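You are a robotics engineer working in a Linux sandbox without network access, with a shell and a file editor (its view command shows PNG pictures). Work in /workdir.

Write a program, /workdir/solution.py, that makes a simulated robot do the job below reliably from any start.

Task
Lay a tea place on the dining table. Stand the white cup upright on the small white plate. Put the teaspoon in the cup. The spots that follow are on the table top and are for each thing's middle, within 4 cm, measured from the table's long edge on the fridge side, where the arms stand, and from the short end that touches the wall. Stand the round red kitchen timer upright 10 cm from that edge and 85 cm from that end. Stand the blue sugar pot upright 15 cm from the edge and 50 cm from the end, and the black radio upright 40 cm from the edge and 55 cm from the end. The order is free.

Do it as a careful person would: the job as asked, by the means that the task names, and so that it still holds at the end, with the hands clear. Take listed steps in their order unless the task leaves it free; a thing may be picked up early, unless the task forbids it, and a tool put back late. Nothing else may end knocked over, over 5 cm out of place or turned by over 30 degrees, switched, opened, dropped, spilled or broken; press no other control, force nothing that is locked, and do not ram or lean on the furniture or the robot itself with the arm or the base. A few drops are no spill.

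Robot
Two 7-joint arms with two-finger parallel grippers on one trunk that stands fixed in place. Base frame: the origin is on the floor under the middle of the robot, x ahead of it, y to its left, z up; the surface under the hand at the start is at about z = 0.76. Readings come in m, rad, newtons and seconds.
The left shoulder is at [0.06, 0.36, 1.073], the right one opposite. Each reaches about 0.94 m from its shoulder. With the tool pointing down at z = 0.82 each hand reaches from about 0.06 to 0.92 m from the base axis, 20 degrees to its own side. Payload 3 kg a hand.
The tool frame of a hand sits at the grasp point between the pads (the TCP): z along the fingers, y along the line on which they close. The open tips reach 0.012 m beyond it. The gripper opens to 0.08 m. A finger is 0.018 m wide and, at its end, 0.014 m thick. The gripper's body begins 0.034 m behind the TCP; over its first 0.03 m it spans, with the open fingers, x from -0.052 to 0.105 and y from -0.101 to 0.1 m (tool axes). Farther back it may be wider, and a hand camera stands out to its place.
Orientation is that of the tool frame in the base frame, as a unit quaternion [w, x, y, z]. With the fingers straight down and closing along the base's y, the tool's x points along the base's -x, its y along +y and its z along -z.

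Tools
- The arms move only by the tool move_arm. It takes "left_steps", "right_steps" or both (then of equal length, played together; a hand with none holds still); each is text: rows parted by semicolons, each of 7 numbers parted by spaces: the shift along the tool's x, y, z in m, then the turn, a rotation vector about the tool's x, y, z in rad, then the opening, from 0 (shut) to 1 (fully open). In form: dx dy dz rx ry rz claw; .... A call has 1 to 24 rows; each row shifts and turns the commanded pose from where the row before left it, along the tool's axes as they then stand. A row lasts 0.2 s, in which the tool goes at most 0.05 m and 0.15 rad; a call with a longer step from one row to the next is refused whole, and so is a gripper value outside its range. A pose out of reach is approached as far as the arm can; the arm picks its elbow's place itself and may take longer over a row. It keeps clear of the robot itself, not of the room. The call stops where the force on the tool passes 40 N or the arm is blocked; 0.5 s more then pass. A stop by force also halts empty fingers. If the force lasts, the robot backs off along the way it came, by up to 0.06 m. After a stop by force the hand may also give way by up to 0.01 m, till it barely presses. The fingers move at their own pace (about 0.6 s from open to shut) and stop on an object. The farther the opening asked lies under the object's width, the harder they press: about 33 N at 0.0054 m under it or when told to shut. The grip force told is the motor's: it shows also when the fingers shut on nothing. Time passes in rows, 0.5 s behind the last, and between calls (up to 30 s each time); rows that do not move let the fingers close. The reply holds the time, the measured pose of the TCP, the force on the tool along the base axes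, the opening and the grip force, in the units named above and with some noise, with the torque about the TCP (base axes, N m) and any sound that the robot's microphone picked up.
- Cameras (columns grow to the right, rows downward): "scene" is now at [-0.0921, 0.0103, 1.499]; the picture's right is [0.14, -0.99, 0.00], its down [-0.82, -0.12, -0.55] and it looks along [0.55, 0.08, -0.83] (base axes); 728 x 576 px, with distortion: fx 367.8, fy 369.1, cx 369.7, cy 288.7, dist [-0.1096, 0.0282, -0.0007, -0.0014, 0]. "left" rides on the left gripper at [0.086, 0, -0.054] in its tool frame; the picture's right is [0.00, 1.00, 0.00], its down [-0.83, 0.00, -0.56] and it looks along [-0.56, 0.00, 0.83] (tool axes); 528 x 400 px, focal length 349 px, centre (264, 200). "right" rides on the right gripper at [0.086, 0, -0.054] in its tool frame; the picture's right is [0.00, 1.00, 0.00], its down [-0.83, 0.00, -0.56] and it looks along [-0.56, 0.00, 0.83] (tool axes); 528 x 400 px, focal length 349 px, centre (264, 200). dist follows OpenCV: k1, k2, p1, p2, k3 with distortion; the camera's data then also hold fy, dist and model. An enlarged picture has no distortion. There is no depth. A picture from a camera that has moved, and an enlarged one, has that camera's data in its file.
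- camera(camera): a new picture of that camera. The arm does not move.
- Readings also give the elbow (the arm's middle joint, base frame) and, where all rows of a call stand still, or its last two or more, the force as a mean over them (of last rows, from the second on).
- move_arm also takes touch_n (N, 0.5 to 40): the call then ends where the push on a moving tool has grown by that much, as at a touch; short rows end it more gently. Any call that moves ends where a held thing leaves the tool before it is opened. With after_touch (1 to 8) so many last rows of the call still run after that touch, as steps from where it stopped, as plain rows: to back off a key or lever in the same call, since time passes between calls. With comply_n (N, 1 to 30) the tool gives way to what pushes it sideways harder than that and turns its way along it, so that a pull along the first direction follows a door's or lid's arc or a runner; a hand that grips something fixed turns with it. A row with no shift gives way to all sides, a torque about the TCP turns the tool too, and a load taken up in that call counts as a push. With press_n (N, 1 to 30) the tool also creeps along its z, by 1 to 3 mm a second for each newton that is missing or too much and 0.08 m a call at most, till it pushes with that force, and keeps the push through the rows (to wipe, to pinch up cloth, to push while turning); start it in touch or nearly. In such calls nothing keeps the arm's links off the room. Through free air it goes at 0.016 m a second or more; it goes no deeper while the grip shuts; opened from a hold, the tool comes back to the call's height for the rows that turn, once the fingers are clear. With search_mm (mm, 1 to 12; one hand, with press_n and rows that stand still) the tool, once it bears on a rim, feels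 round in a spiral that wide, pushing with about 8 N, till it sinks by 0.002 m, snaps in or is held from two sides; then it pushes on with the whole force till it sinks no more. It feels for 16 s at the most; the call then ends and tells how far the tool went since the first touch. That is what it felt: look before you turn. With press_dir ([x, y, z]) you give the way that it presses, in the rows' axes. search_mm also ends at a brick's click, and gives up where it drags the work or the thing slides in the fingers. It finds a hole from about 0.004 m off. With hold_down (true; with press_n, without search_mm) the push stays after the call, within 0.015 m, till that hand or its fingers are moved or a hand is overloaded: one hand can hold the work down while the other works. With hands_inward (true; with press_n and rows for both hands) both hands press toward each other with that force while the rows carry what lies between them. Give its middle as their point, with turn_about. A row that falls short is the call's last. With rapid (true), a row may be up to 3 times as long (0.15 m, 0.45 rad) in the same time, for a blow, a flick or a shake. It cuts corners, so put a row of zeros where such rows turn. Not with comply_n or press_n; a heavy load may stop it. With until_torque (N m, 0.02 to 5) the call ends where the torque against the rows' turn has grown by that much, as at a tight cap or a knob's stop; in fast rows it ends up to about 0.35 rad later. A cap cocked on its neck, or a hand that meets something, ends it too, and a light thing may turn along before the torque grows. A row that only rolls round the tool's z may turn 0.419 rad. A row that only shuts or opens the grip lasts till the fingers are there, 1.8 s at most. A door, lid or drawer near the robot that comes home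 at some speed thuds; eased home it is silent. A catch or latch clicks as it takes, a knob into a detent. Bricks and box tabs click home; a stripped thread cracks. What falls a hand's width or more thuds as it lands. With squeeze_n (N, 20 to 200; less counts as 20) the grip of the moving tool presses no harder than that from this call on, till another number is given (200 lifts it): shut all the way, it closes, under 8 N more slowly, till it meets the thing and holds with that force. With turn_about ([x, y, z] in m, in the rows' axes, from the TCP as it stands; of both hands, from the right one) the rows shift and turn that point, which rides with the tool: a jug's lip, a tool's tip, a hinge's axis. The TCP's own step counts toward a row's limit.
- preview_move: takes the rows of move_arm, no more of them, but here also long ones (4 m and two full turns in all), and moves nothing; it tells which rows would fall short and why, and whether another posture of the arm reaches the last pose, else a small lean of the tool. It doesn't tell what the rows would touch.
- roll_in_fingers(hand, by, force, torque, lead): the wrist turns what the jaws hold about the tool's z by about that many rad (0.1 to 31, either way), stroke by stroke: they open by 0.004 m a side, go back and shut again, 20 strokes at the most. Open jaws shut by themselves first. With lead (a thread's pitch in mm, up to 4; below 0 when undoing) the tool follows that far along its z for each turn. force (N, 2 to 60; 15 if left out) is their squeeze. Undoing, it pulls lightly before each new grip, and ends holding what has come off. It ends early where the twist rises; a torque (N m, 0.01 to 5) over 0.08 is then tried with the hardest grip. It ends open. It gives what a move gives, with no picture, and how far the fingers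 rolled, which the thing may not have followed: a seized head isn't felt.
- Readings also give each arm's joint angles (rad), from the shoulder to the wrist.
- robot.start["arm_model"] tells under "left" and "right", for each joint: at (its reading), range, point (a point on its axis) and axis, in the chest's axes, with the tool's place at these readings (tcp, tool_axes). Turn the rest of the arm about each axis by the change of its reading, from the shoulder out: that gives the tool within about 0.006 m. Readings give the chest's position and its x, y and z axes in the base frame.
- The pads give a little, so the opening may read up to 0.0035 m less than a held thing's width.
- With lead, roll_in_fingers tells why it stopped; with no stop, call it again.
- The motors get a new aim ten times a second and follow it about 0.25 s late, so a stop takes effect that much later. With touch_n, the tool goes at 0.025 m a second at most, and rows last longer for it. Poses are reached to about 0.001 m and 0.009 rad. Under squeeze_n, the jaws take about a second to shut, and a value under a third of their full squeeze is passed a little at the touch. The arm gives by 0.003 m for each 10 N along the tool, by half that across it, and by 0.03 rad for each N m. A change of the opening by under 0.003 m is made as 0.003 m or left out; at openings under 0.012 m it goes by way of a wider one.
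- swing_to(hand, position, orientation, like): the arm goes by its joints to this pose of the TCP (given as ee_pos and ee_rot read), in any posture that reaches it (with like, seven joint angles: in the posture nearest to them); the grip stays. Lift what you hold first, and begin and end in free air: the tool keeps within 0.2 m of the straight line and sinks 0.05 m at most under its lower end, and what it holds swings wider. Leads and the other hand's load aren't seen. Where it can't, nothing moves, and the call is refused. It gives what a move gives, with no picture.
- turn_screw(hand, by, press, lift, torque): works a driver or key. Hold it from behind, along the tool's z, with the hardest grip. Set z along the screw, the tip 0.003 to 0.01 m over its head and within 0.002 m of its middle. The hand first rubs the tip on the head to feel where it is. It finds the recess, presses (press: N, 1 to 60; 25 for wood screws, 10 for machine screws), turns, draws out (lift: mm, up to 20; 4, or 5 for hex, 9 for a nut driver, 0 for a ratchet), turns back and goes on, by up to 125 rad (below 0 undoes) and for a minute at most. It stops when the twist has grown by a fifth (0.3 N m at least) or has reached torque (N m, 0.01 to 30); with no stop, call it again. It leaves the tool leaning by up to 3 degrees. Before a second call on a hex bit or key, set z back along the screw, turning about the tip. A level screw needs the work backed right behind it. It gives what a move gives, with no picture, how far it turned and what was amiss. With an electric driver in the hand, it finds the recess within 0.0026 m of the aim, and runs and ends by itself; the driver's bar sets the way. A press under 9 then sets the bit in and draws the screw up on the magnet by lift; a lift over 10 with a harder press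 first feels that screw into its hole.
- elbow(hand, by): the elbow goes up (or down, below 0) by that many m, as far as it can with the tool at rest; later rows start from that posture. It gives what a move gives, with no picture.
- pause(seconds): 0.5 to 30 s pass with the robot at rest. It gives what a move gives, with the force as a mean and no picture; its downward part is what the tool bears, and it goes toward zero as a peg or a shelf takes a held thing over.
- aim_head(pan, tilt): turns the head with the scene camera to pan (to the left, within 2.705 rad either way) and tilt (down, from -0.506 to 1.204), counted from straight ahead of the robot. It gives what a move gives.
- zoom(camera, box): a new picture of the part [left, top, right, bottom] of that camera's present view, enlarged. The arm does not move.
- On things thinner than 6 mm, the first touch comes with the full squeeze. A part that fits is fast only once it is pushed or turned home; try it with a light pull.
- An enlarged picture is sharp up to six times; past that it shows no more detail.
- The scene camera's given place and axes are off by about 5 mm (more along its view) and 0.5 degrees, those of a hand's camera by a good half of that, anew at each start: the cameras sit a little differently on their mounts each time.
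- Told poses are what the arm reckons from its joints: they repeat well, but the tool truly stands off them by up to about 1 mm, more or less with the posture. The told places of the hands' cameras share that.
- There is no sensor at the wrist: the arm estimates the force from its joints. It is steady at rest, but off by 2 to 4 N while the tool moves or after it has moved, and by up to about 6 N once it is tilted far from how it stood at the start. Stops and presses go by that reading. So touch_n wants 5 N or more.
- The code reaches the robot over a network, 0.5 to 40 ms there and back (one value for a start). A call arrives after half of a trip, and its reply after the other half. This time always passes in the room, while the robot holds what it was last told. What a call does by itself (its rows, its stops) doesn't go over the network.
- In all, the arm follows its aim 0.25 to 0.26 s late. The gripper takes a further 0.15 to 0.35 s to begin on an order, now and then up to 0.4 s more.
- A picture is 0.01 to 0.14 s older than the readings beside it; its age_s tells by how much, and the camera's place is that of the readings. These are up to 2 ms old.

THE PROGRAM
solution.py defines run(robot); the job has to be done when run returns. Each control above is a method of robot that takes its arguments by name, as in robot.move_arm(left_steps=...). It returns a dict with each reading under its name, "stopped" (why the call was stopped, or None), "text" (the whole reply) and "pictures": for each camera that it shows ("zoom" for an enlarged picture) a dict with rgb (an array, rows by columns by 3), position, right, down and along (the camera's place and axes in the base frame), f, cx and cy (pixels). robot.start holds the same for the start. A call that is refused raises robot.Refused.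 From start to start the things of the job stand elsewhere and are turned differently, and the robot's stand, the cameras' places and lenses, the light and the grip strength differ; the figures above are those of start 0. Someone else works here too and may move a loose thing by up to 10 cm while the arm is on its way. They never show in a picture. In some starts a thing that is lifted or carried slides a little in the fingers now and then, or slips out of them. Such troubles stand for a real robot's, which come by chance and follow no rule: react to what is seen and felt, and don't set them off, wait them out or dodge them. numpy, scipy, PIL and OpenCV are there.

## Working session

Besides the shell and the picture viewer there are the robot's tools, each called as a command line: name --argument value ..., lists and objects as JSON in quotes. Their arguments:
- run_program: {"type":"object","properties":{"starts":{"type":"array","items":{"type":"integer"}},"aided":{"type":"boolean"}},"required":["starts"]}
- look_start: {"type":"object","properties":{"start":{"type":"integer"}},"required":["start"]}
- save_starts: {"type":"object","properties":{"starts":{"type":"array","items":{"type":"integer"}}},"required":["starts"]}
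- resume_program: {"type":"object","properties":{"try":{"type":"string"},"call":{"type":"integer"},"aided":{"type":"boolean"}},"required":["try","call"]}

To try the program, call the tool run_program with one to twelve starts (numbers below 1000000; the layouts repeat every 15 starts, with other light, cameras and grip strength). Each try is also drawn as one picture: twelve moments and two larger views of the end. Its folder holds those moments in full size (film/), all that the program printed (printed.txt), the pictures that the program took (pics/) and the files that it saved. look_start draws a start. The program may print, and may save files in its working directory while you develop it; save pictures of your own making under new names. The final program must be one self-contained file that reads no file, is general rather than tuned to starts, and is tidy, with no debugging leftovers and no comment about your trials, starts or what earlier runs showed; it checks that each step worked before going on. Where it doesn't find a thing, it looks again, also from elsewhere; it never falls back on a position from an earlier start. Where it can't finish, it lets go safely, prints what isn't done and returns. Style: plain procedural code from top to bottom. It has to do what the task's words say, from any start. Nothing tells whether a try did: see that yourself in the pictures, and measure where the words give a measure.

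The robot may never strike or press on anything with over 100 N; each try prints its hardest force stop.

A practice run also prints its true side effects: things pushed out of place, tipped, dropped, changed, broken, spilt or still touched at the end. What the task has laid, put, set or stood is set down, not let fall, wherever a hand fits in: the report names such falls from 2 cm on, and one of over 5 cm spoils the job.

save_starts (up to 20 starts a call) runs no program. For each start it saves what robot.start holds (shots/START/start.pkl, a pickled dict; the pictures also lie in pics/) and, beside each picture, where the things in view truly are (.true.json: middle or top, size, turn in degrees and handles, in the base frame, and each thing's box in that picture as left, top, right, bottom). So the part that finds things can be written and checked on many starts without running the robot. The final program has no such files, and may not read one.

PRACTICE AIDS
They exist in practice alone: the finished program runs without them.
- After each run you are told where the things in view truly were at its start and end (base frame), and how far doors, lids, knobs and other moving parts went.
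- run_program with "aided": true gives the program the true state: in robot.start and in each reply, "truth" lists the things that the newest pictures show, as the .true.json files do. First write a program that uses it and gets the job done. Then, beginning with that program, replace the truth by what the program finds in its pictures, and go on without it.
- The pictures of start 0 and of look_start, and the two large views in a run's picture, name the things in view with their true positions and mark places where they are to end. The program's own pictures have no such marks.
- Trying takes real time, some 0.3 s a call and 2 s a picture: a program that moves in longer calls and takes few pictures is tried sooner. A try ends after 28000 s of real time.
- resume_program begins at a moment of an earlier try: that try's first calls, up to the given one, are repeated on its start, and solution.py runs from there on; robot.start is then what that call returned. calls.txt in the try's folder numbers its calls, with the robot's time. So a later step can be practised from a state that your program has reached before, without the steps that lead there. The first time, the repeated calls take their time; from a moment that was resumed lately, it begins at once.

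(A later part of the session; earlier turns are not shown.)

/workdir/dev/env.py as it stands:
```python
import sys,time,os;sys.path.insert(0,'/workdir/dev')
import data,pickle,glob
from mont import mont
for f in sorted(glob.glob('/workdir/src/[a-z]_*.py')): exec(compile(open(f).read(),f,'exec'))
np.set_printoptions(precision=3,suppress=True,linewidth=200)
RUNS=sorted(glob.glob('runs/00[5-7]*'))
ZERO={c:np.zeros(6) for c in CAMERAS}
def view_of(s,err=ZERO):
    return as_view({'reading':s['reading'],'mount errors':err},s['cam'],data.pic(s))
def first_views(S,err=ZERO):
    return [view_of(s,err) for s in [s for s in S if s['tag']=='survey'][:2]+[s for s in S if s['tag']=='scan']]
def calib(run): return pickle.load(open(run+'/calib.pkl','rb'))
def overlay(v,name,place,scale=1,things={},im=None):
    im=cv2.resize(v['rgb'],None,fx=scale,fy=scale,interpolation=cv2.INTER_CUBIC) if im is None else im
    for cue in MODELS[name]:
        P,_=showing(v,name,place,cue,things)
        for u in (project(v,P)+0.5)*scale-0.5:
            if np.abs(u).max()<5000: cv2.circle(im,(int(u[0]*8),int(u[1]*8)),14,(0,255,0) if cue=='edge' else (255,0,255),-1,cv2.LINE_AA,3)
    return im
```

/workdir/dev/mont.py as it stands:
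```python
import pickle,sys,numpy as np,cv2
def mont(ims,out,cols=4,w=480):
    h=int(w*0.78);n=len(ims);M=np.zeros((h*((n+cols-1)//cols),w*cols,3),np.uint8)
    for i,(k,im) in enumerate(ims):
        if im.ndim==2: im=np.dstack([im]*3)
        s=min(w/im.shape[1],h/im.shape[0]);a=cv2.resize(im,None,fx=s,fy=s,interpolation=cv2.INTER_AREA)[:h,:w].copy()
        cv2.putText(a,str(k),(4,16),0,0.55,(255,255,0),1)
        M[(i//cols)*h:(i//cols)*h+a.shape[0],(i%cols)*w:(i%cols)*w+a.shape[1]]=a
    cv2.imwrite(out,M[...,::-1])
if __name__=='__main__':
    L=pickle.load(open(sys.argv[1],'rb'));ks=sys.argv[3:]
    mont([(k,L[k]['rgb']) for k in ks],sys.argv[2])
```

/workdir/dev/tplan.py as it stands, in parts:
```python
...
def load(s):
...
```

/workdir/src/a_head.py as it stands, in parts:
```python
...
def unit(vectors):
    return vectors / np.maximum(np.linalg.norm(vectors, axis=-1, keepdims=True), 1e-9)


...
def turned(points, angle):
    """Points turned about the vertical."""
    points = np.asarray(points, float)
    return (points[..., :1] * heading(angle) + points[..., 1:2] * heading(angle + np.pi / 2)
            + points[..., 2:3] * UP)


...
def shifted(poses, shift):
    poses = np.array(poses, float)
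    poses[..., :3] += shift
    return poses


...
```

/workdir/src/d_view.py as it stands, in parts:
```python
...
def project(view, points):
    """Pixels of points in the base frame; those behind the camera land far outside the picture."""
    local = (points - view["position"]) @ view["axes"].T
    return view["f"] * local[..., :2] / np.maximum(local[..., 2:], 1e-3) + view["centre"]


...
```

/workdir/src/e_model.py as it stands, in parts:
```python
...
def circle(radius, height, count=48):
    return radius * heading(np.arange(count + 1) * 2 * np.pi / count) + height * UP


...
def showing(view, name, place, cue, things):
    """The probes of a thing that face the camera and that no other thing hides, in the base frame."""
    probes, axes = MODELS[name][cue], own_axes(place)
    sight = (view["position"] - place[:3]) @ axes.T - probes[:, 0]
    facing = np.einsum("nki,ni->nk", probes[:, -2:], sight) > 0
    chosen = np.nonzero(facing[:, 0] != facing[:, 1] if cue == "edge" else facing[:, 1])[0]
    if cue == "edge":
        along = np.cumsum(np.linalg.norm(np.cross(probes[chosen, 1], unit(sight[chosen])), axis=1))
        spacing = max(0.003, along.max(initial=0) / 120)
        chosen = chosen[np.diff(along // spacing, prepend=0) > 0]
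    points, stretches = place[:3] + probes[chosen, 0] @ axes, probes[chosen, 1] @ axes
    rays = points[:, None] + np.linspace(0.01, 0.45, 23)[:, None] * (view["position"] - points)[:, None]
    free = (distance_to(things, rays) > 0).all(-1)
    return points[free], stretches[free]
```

View /workdir/pics/a.png

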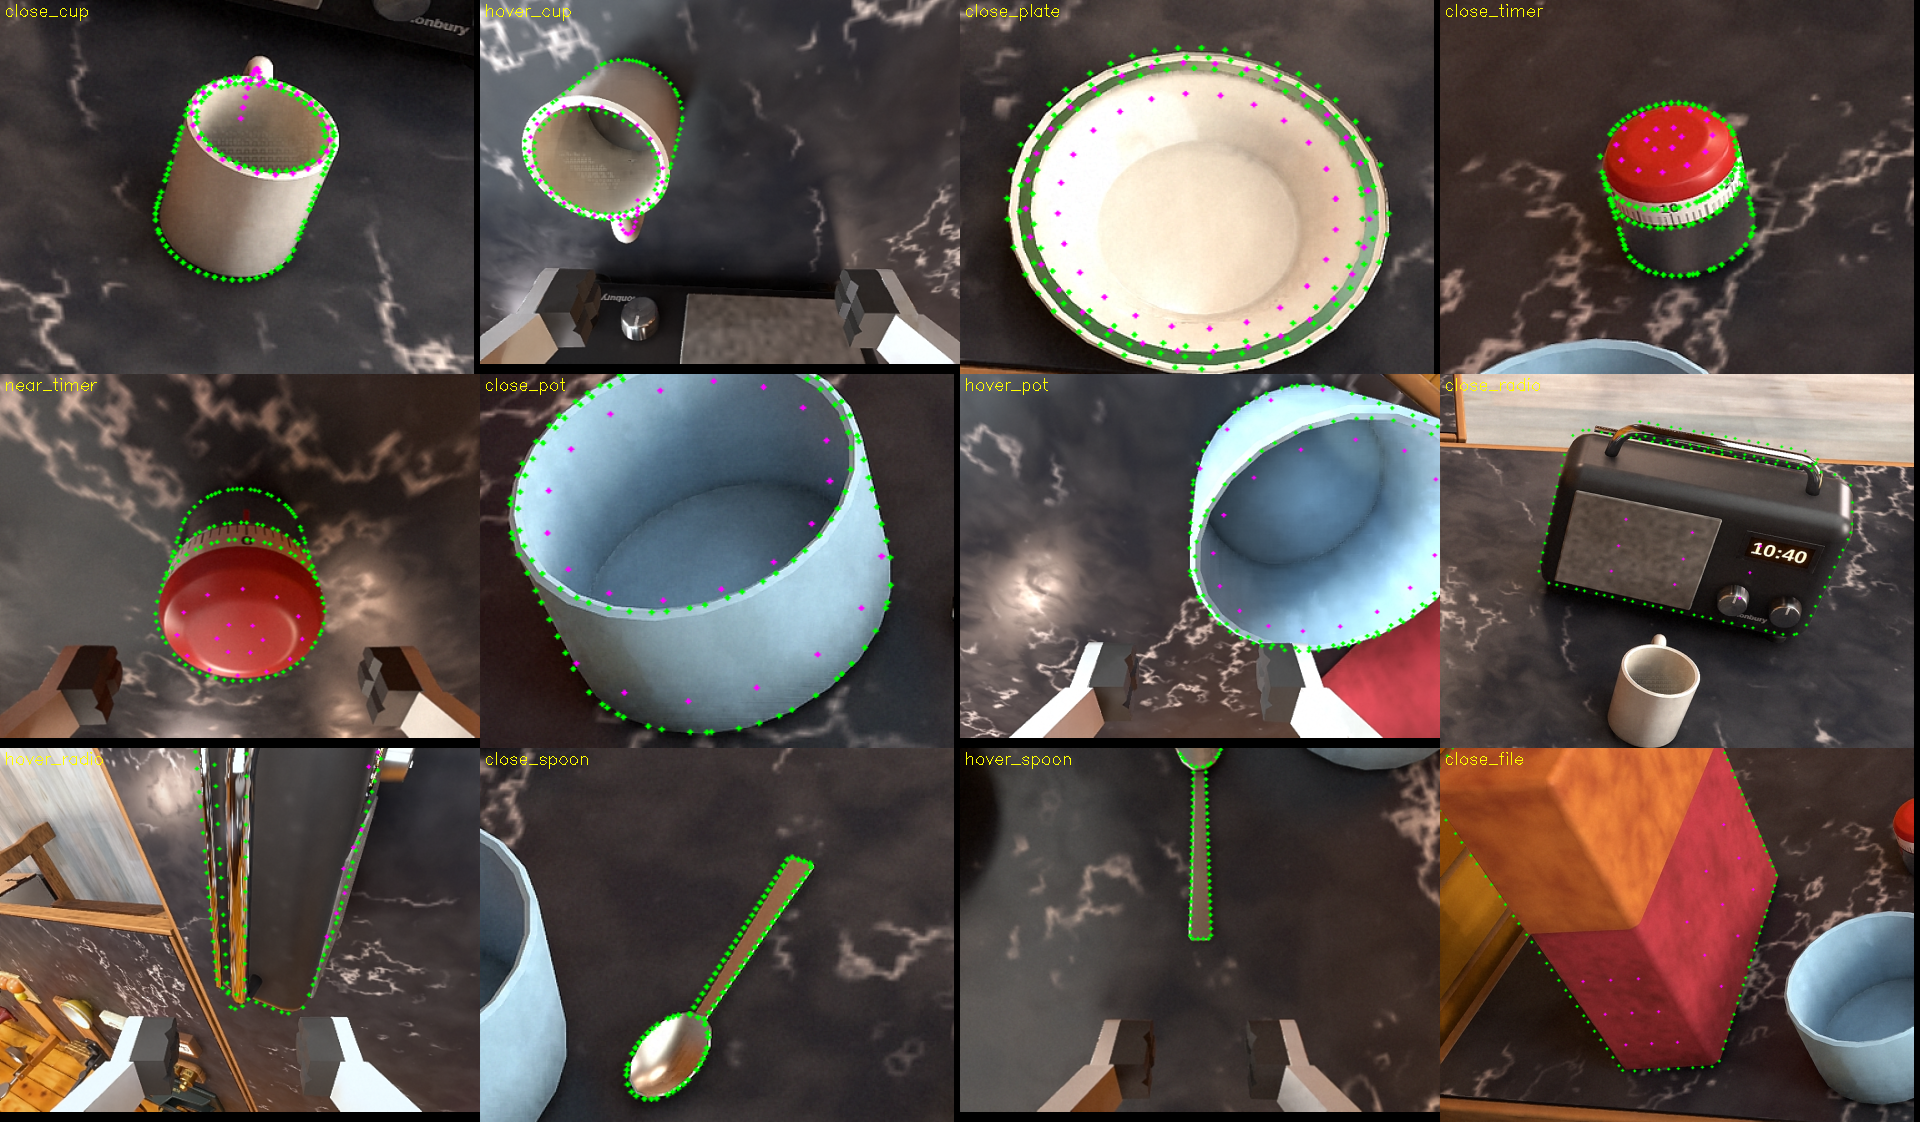

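```bash
cd /workdir && cat > src/f_find.py <<'E'


# ---------------------------------------------------------------- finding things

def ramp(values, low, high):
    return np.clip((values - low) / (high - low), 0, 1)


def colour_map(rgb, cue):
    """How well each pixel fits a colour, from 0 to 1."""
    red, green, blue = np.moveaxis(rgb + 8, -1, 0)
    if cue == "red":
        return ramp(1 - green / red, 0.45, 0.6) * ramp(blue / green, 0.55, 0.75)
    if cue == "blue":
        return ramp(1 - red / blue, 0.12, 0.25) * ramp(blue, 90, 130)
    if cue == "green":
        return ramp(green / np.maximum(red, blue), 0.95, 1.1)
    if cue == "white":
        return ramp(green, 90, 150) * ramp(red / blue, 0.7, 0.85) * ramp(blue / red, 0.45, 0.6)
    if cue == "wood":
        return ramp(1 - blue / red, 0.25, 0.45)
    return ramp(red, 130, 80)


def edge_map(rgb):
    """The direction of edges, as (cos, sin) of twice the gradient's angle, large where they stand out."""
    smooth = cv2.GaussianBlur(np.log(rgb + 25), (0, 0), 0.6)
    dx, dy = (cv2.Sobel(smooth, cv2.CV_32F, *order) / 8 for order in ((1, 0), (0, 1)))
    xx, yy, xy = (cv2.GaussianBlur((a * b).mean(-1), (0, 0), 0.6) for a, b in ((dx, dx), (dy, dy), (dx, dy)))
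    field = np.dstack([xx - yy, 2 * xy])
    around = cv2.GaussianBlur(xx + yy, (0, 0), 3) + EPS ** 2
    return field / (np.linalg.norm(field, axis=-1) + KAPPA * around)[..., None]
EPS=0.012;KAPPA=1.0


def cue_map(view, cue, shrink):
    """A cue over the shrunken picture in two channels; the third is 1 where the robot is not in the way."""
    if (cue, shrink) not in view["cues"]:
        rgb = cv2.resize(view["rgb"].astype(np.float32), None, fx=1 / shrink, fy=1 / shrink, interpolation=cv2.INTER_AREA)
        free = np.ones(rgb.shape[:2], np.float32)
        for ball in view["robot"]:
            depth = (ball[:3] - view["position"]) @ view["axes"][2]
            if depth > 1.5 * ball[3]:
                middle = np.round(project(view, ball[:3]) / shrink).astype(int)
                cv2.circle(free, tuple(middle.tolist()), int(view["f"] * ball[3] / depth / shrink), 0, -1)
        values = edge_map(rgb) if cue == "edge" else np.dstack([colour_map(rgb, cue), 0 * free])
        view["cues"][cue, shrink] = np.dstack([values * free[..., None], free]).astype(np.float32)
    return view["cues"][cue, shrink]


def evidence(view, name, cue, place, shifts, step, things):
    """For each shift of a place: the sum of a cue over the thing's probes, and how many of them are in sight."""
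    points, stretches = showing(view, name, place, cue, things)
    local = ((points - view["position"]) @ view["axes"].T).astype(np.float32)
    ahead = local[:, 2] > 0.03
    if not ahead.any():
        return np.zeros((2, len(shifts)))
    local, points, stretches = local[ahead], points[ahead], stretches[ahead]
    shrink = 2 ** int(np.clip(np.round(np.log2(0.4 * step * view["f"] / np.median(local[:, 2]))), 0, 4))
    moved = local.T[:, None] + (view["axes"] @ shifts.T).astype(np.float32)[..., None]
    columns, rows = (moved[k] / np.maximum(moved[2], 0.01) * np.float32(view["f"] / shrink)
                     + np.float32((view["centre"][k] + 0.5) / shrink - 0.5) for k in (0, 1))
    samples = cv2.remap(cue_map(view, cue, shrink), columns, rows, cv2.INTER_LINEAR)
    weights = np.zeros((len(points), 3, 2), np.float32)
    weights[:, 0, 0] = weights[:, 2, 1] = 1
    if cue == "edge":
        du, dv = unit(project(view, points + 0.01 * stretches) - project(view, points)).T
        weights[:, :2, 0] = np.c_[dv * dv - du * du, -2 * du * dv]
    return (samples.reshape(len(shifts), -1) @ weights.reshape(-1, 2)).T


def fit_scores(views, name, place, shifts, step, things):
    """How well the views show a thing at each shift of a place: its edges, weighed by its colours."""
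    means = {}
    for cue in MODELS[name]:
        total, count = sum(evidence(view, name, cue, place, shifts, step, things) for view in views)
        means[cue] = total / (count + 15) if cue == "edge" else (total + 0.7) / (count + 1)
    return means.pop("edge", 1.0) * np.prod([0.2 + 0.8 * mean for mean in means.values()], axis=0)


def grid_of(step, *counts):
    """Points a step apart, so many to either side of zero along x, y and z."""
    return step * np.array(list(itertools.product(*(range(-count, count + 1) for count in counts))), float)


def best_fit(views, name, places, shifts, step, things):
    """The best score among all shifts of these places, and the place that has it."""
    scores = np.array([fit_scores(views, name, place, shifts, step, things) for place in places])
    which, where = np.unravel_index(scores.argmax(), scores.shape)
    return scores[which, where], shifted(places[which], shifts[where])


def refined(views, name, place, things, steps=(0.006, 0.003, 0.0015, 0.0006), heights=0):
    """The best fit near a place, found in ever finer steps: its score and its place."""
    for step in steps:
        turns = np.arange(-2, 3) * step / TURN_ARM[name] if name in TURN_ARM else [0]
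        places = [place + turn * (np.arange(len(place)) == 3) for turn in turns]
        score, place = best_fit(views, name, places, grid_of(step, 3, 3, heights), step, things)
    return score, place
TURN_ARM = {"spoon": 0.06, "radio": 0.11, "file": 0.11, "table": 0.6}
E
cat > dev/tloc.py <<'E'
from env import *
# local accuracy and scores, by tag
res={}
rng=np.random.default_rng(0)
for run in RUNS:
    S=data.load(run);e=calib(run)
    for s in S:
        tag=s['tag'].split()
        if tag[0] in('close','hover','near','at') and tag[1] in sys.argv[1:]:
            n=tag[1];p=s['truth'][n][0];v=view_of(s,e)
            th={k:q[0] for k,q in s['truth'].items() if k not in(n,'table','spoon')}
            p0=p+np.r_[rng.uniform(-.008,.008,2),0,rng.uniform(-.08,.08)*(n in TURN_ARM)]
            sc,q=refined([v],n,p0,th)
            d=turned(q[:3]-p[:3],-p[3]) if n in('radio','spoon','cup') else q[:3]-p[:3]
            res.setdefault(s['tag'],[]).append((sc,*(d[:2]*1000),np.degrees(q[3]-p[3]),run,s['call']))
for k,r in res.items():
    a=np.array([x[:4] for x in r]);w=np.argsort(a[:,0])[:2];err=np.hypot(a[:,1],a[:,2]);b=np.argsort(-err)[:2]
    print('%-12s n=%d score min/med %.2f %.2f'%(k,len(a),a[:,0].min(),np.median(a[:,0])),'mean',a[:,1:].mean(0).round(1),'sd',a[:,1:].std(0).round(1),'max %.1f'%err.max(),'low',[(r[i][4][5:],r[i][5]) for i in w[:1]],'far',[(r[i][4][5:],r[i][5]) for i in b[:1]])
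E
export OMP_NUM_THREADS=1; python3 dev/tloc.py cup plate timer pot > /tmp/a.txt & python3 dev/tloc.py radio spoon file; wait; cat /tmp/a.txt
```

```text
close spoon  n=18 score min/med 0.44 0.51 mean [-0.7  0.2  0.1] sd [0.8 1.  0.3] max 2.4 low [('007_start23', 27)] far [('006_start4', 23)]
close radio  n=18 score min/med 0.20 0.34 mean [-0.2  0.2  0.8] sd [2.4 2.5 1.9] max 7.2 low [('005_start1', 26)] far [('007_start28', 30)]
close file   n=18 score min/med 0.44 0.49 mean [1.  0.2 0.3] sd [0.8 1.3 0.2] max 3.3 low [('006_start4', 27)] far [('007_start28', 31)]
hover spoon  n=21 score min/med 0.48 0.52 mean [-0.3  0.   0.1] sd [1.5 0.6 0.3] max 2.9 low [('007_start21', 104)] far [('006_start6', 143)]
near spoon   n=21 score min/med 0.33 0.45 mean [ 0.9 -0.8 -0.1] sd [3.2 2.8 0.4] max 15.8 low [('006_start6', 145)] far [('005_start15', 95)]
at spoon     n=19 score min/med 0.28 0.39 mean [-0.7 -0.3 -0.1] sd [2.9 0.7 0.5] max 7.5 low [('006_start6', 147)] far [('005_start1', 87)]
hover radio  n=26 score min/med 0.20 0.36 mean [-1.   0.1 -0. ] sd [4.7 3.3 1. ] max 13.6 low [('007_start25', 119)] far [('007_start25', 119)]
near radio   n=26 score min/med 0.16 0.24 mean [-2.4  0.7 -0. ] sd [13.5  2.5  1.5] max 41.9 low [('006_start4', 122)] far [('007_start24', 116)]
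at radio     n=18 score min/med 0.14 0.21 mean [4.4 1.6 0.6] sd [14.8  2.8  0.9] max 33.2 low [('007_start26', 139)] far [('005_start15', 151)]
close cup    n=18 score min/med 0.30 0.35 mean [ 1. -0.  0.] sd [1.3 1.5 0. ] max 4.0 low [('007_start29', 25)] far [('006_start6', 21)]
close plate  n=18 score min/med 0.25 0.45 mean [-2.2 -0.1  0. ] sd [0.5 0.7 0. ] max 3.1 low [('007_start24', 25)] far [('007_start24', 25)]
close timer  n=18 score min/med 0.18 0.25 mean [1.  0.1 0. ] sd [0.6 0.9 0. ] max 2.0 low [('006_start6', 24)] far [('007_start28', 28)]
close pot    n=18 score min/med 0.16 0.26 mean [ 0.4 -0.4  0. ] sd [0.7 1.  0. ] max 2.4 low [('007_start24', 28)] far [('007_start28', 29)]
hover cup    n=20 score min/med 0.16 0.33 mean [-0.2  0.2  0. ] sd [1.6 1.1 0. ] max 3.4 low [('007_start29', 58)] far [('006_start4', 30)]
near cup     n=19 score min/med 0.12 0.27 mean [-0.   0.1  0. ] sd [1.9 0.9 0. ] max 3.7 low [('007_start29', 60)] far [('006_start4', 32)]
at cup       n=19 score min/med 0.13 0.27 mean [-0.5 -0.3  0. ] sd [4.1 2.  0. ] max 17.4 low [('005_start15', 52)] far [('006_start6', 34)]
hover timer  n=19 score min/med 0.24 0.30 mean [ 0.6 -0.2  0. ] sd [0.8 0.9 0. ] max 2.6 low [('005_start17', 52)] far [('007_start29', 34)]
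near timer   n=19 score min/med 0.18 0.24 mean [ 0.4 -0.3  0. ] sd [1.  1.2 0. ] max 2.8 low [('007_start23', 59)] far [('006_start6', 54)]
at timer     n=18 score min/med 0.19 0.22 mean [ 0.5 -0.2  0. ] sd [1. 1. 0.] max 2.4 low [('007_start24', 142)] far [('007_start28', 39)]
hover pot    n=17 score min/med 0.13 0.24 mean [0.9 1.1 0. ] sd [1.  1.3 0. ] max 3.4 low [('007_start29', 130)] far [('005_start17', 75)]
near pot     n=17 score min/med 0.10 0.21 mean [0.8 0.6 0. ] sd [1.2 1.  0. ] max 3.0 low [('007_start29', 132)] far [('006_start6', 77)]
at pot       n=16 score min/med 0.10 0.21 mean [0.3 0.7 0. ] sd [1.2 1.1 0. ] max 2.9 low [('006_start8', 101)] far [('006_start6', 79)]
```

```bash
cd /workdir && ls -la . src dev runs | head -120 && wc -l src/*.py dev/*.py
```

```text
.:
total 72
drwxr-xr-x  8 agent agent  4096 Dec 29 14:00 .
drwxr-xr-x 22 root  root   4096 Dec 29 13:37 ..
drwxr-xr-x  2 agent agent  4096 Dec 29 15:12 dev
drwxr-xr-x  2 agent agent  4096 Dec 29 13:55 pics
drwxr-xr-x 23 agent agent  4096 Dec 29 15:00 runs
drwxr-xr-x 17 agent agent  4096 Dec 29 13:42 shots
-rw-r--r--  1 agent agent 34618 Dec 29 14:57 solution.py
drwxr-xr-x  2 agent agent  4096 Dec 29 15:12 src
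drwxr-xr-x  3 agent agent  4096 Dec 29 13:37 start0
-rw-r--r--  1 agent agent   548 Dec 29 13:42 summ.py

dev:
total 52
drwxr-xr-x 2 agent agent 4096 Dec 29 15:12 .
drwxr-xr-x 8 agent agent 4096 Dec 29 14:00 ..
-rw-r--r-- 1 agent agent 1018 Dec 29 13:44 base.py
-rw-r--r-- 1 agent agent 1411 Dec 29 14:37 data.py
-rw-r--r-- 1 agent agent  489 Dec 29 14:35 elb.py
-rw-r--r-- 1 agent agent 1079 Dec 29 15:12 env.py
-rw-r--r-- 1 agent agent 1916 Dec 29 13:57 meas.py
-rw-r--r-- 1 agent agent  653 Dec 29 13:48 mont.py
-rw-r--r-- 1 agent agent  678 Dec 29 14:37 slide.py
-rw-r--r-- 1 agent agent  360 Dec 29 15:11 tcal.py
-rw-r--r-- 1 agent agent 1120 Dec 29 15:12 tloc.py
-rw-r--r-- 1 agent agent  586 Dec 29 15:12 tov.py
-rw-r--r-- 1 agent agent 1529 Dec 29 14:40 tplan.py

runs:
total 92
drwxr-xr-x 23 agent agent 4096 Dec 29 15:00 .
drwxr-xr-x  8 agent agent 4096 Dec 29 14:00 ..
drwxr-xr-x  3 agent agent 4096 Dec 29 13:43 002_start3
drwxr-xr-x  4 agent agent 4096 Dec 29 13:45 003_start1
drwxr-xr-x  4 agent agent 4096 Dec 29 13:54 004_start1
drwxr-xr-x  4 agent agent 4096 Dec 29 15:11 005_start1
drwxr-xr-x  4 agent agent 4096 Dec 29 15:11 005_start15
drwxr-xr-x  4 agent agent 4096 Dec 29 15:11 005_start17
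drwxr-xr-x  4 agent agent 4096 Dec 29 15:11 006_start3
drwxr-xr-x  4 agent agent 4096 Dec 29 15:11 006_start4
drwxr-xr-x  4 agent agent 4096 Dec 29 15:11 006_start5
drwxr-xr-x  4 agent agent 4096 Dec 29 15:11 006_start6
drwxr-xr-x  4 agent agent 4096 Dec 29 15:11 006_start7
drwxr-xr-x  4 agent agent 4096 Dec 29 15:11 006_start8
drwxr-xr-x  4 agent agent 4096 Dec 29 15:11 007_start18
drwxr-xr-x  4 agent agent 4096 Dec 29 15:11 007_start21
drwxr-xr-x  4 agent agent 4096 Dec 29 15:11 007_start23
drwxr-xr-x  4 agent agent 4096 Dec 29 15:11 007_start24
drwxr-xr-x  4 agent agent 4096 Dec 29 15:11 007_start25
drwxr-xr-x  4 agent agent 4096 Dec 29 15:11 007_start26
drwxr-xr-x  4 agent agent 4096 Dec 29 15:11 007_start27
drwxr-xr-x  4 agent agent 4096 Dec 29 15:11 007_start28
drwxr-xr-x  4 agent agent 4096 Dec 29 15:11 007_start29

src:
total 76
drwxr-xr-x 2 agent agent  4096 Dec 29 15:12 .
drwxr-xr-x 8 agent agent  4096 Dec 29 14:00 ..
-rw-r--r-- 1 agent agent  9437 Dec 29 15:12 a_head.py
-rw-r--r-- 1 agent agent 14455 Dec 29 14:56 b_plan.py
-rw-r--r-- 1 agent agent  3964 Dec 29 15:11 c_move.py
-rw-r--r-- 1 agent agent  5770 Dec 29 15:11 d_view.py
-rw-r--r-- 1 agent agent   791 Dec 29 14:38 dev_log.py
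-rw-r--r-- 1 agent agent  6085 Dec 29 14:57 dev_truth.py
-rw-r--r-- 1 agent agent  6273 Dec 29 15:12 e_model.py
-rw-r--r-- 1 agent agent  5278 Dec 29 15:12 f_find.py
  216 src/a_head.py
  272 src/b_plan.py
   84 src/c_move.py
  106 src/d_view.py
   20 src/dev_log.py
  101 src/dev_truth.py
  112 src/e_model.py
  100 src/f_find.py
   20 dev/base.py
   25 dev/data.py
    9 dev/elb.py
   19 dev/env.py
   28 dev/meas.py
   12 dev/mont.py
   13 dev/slide.py
    5 dev/tcal.py
   18 dev/tloc.py
   12 dev/tov.py
   29 dev/tplan.py
 1201 total
```

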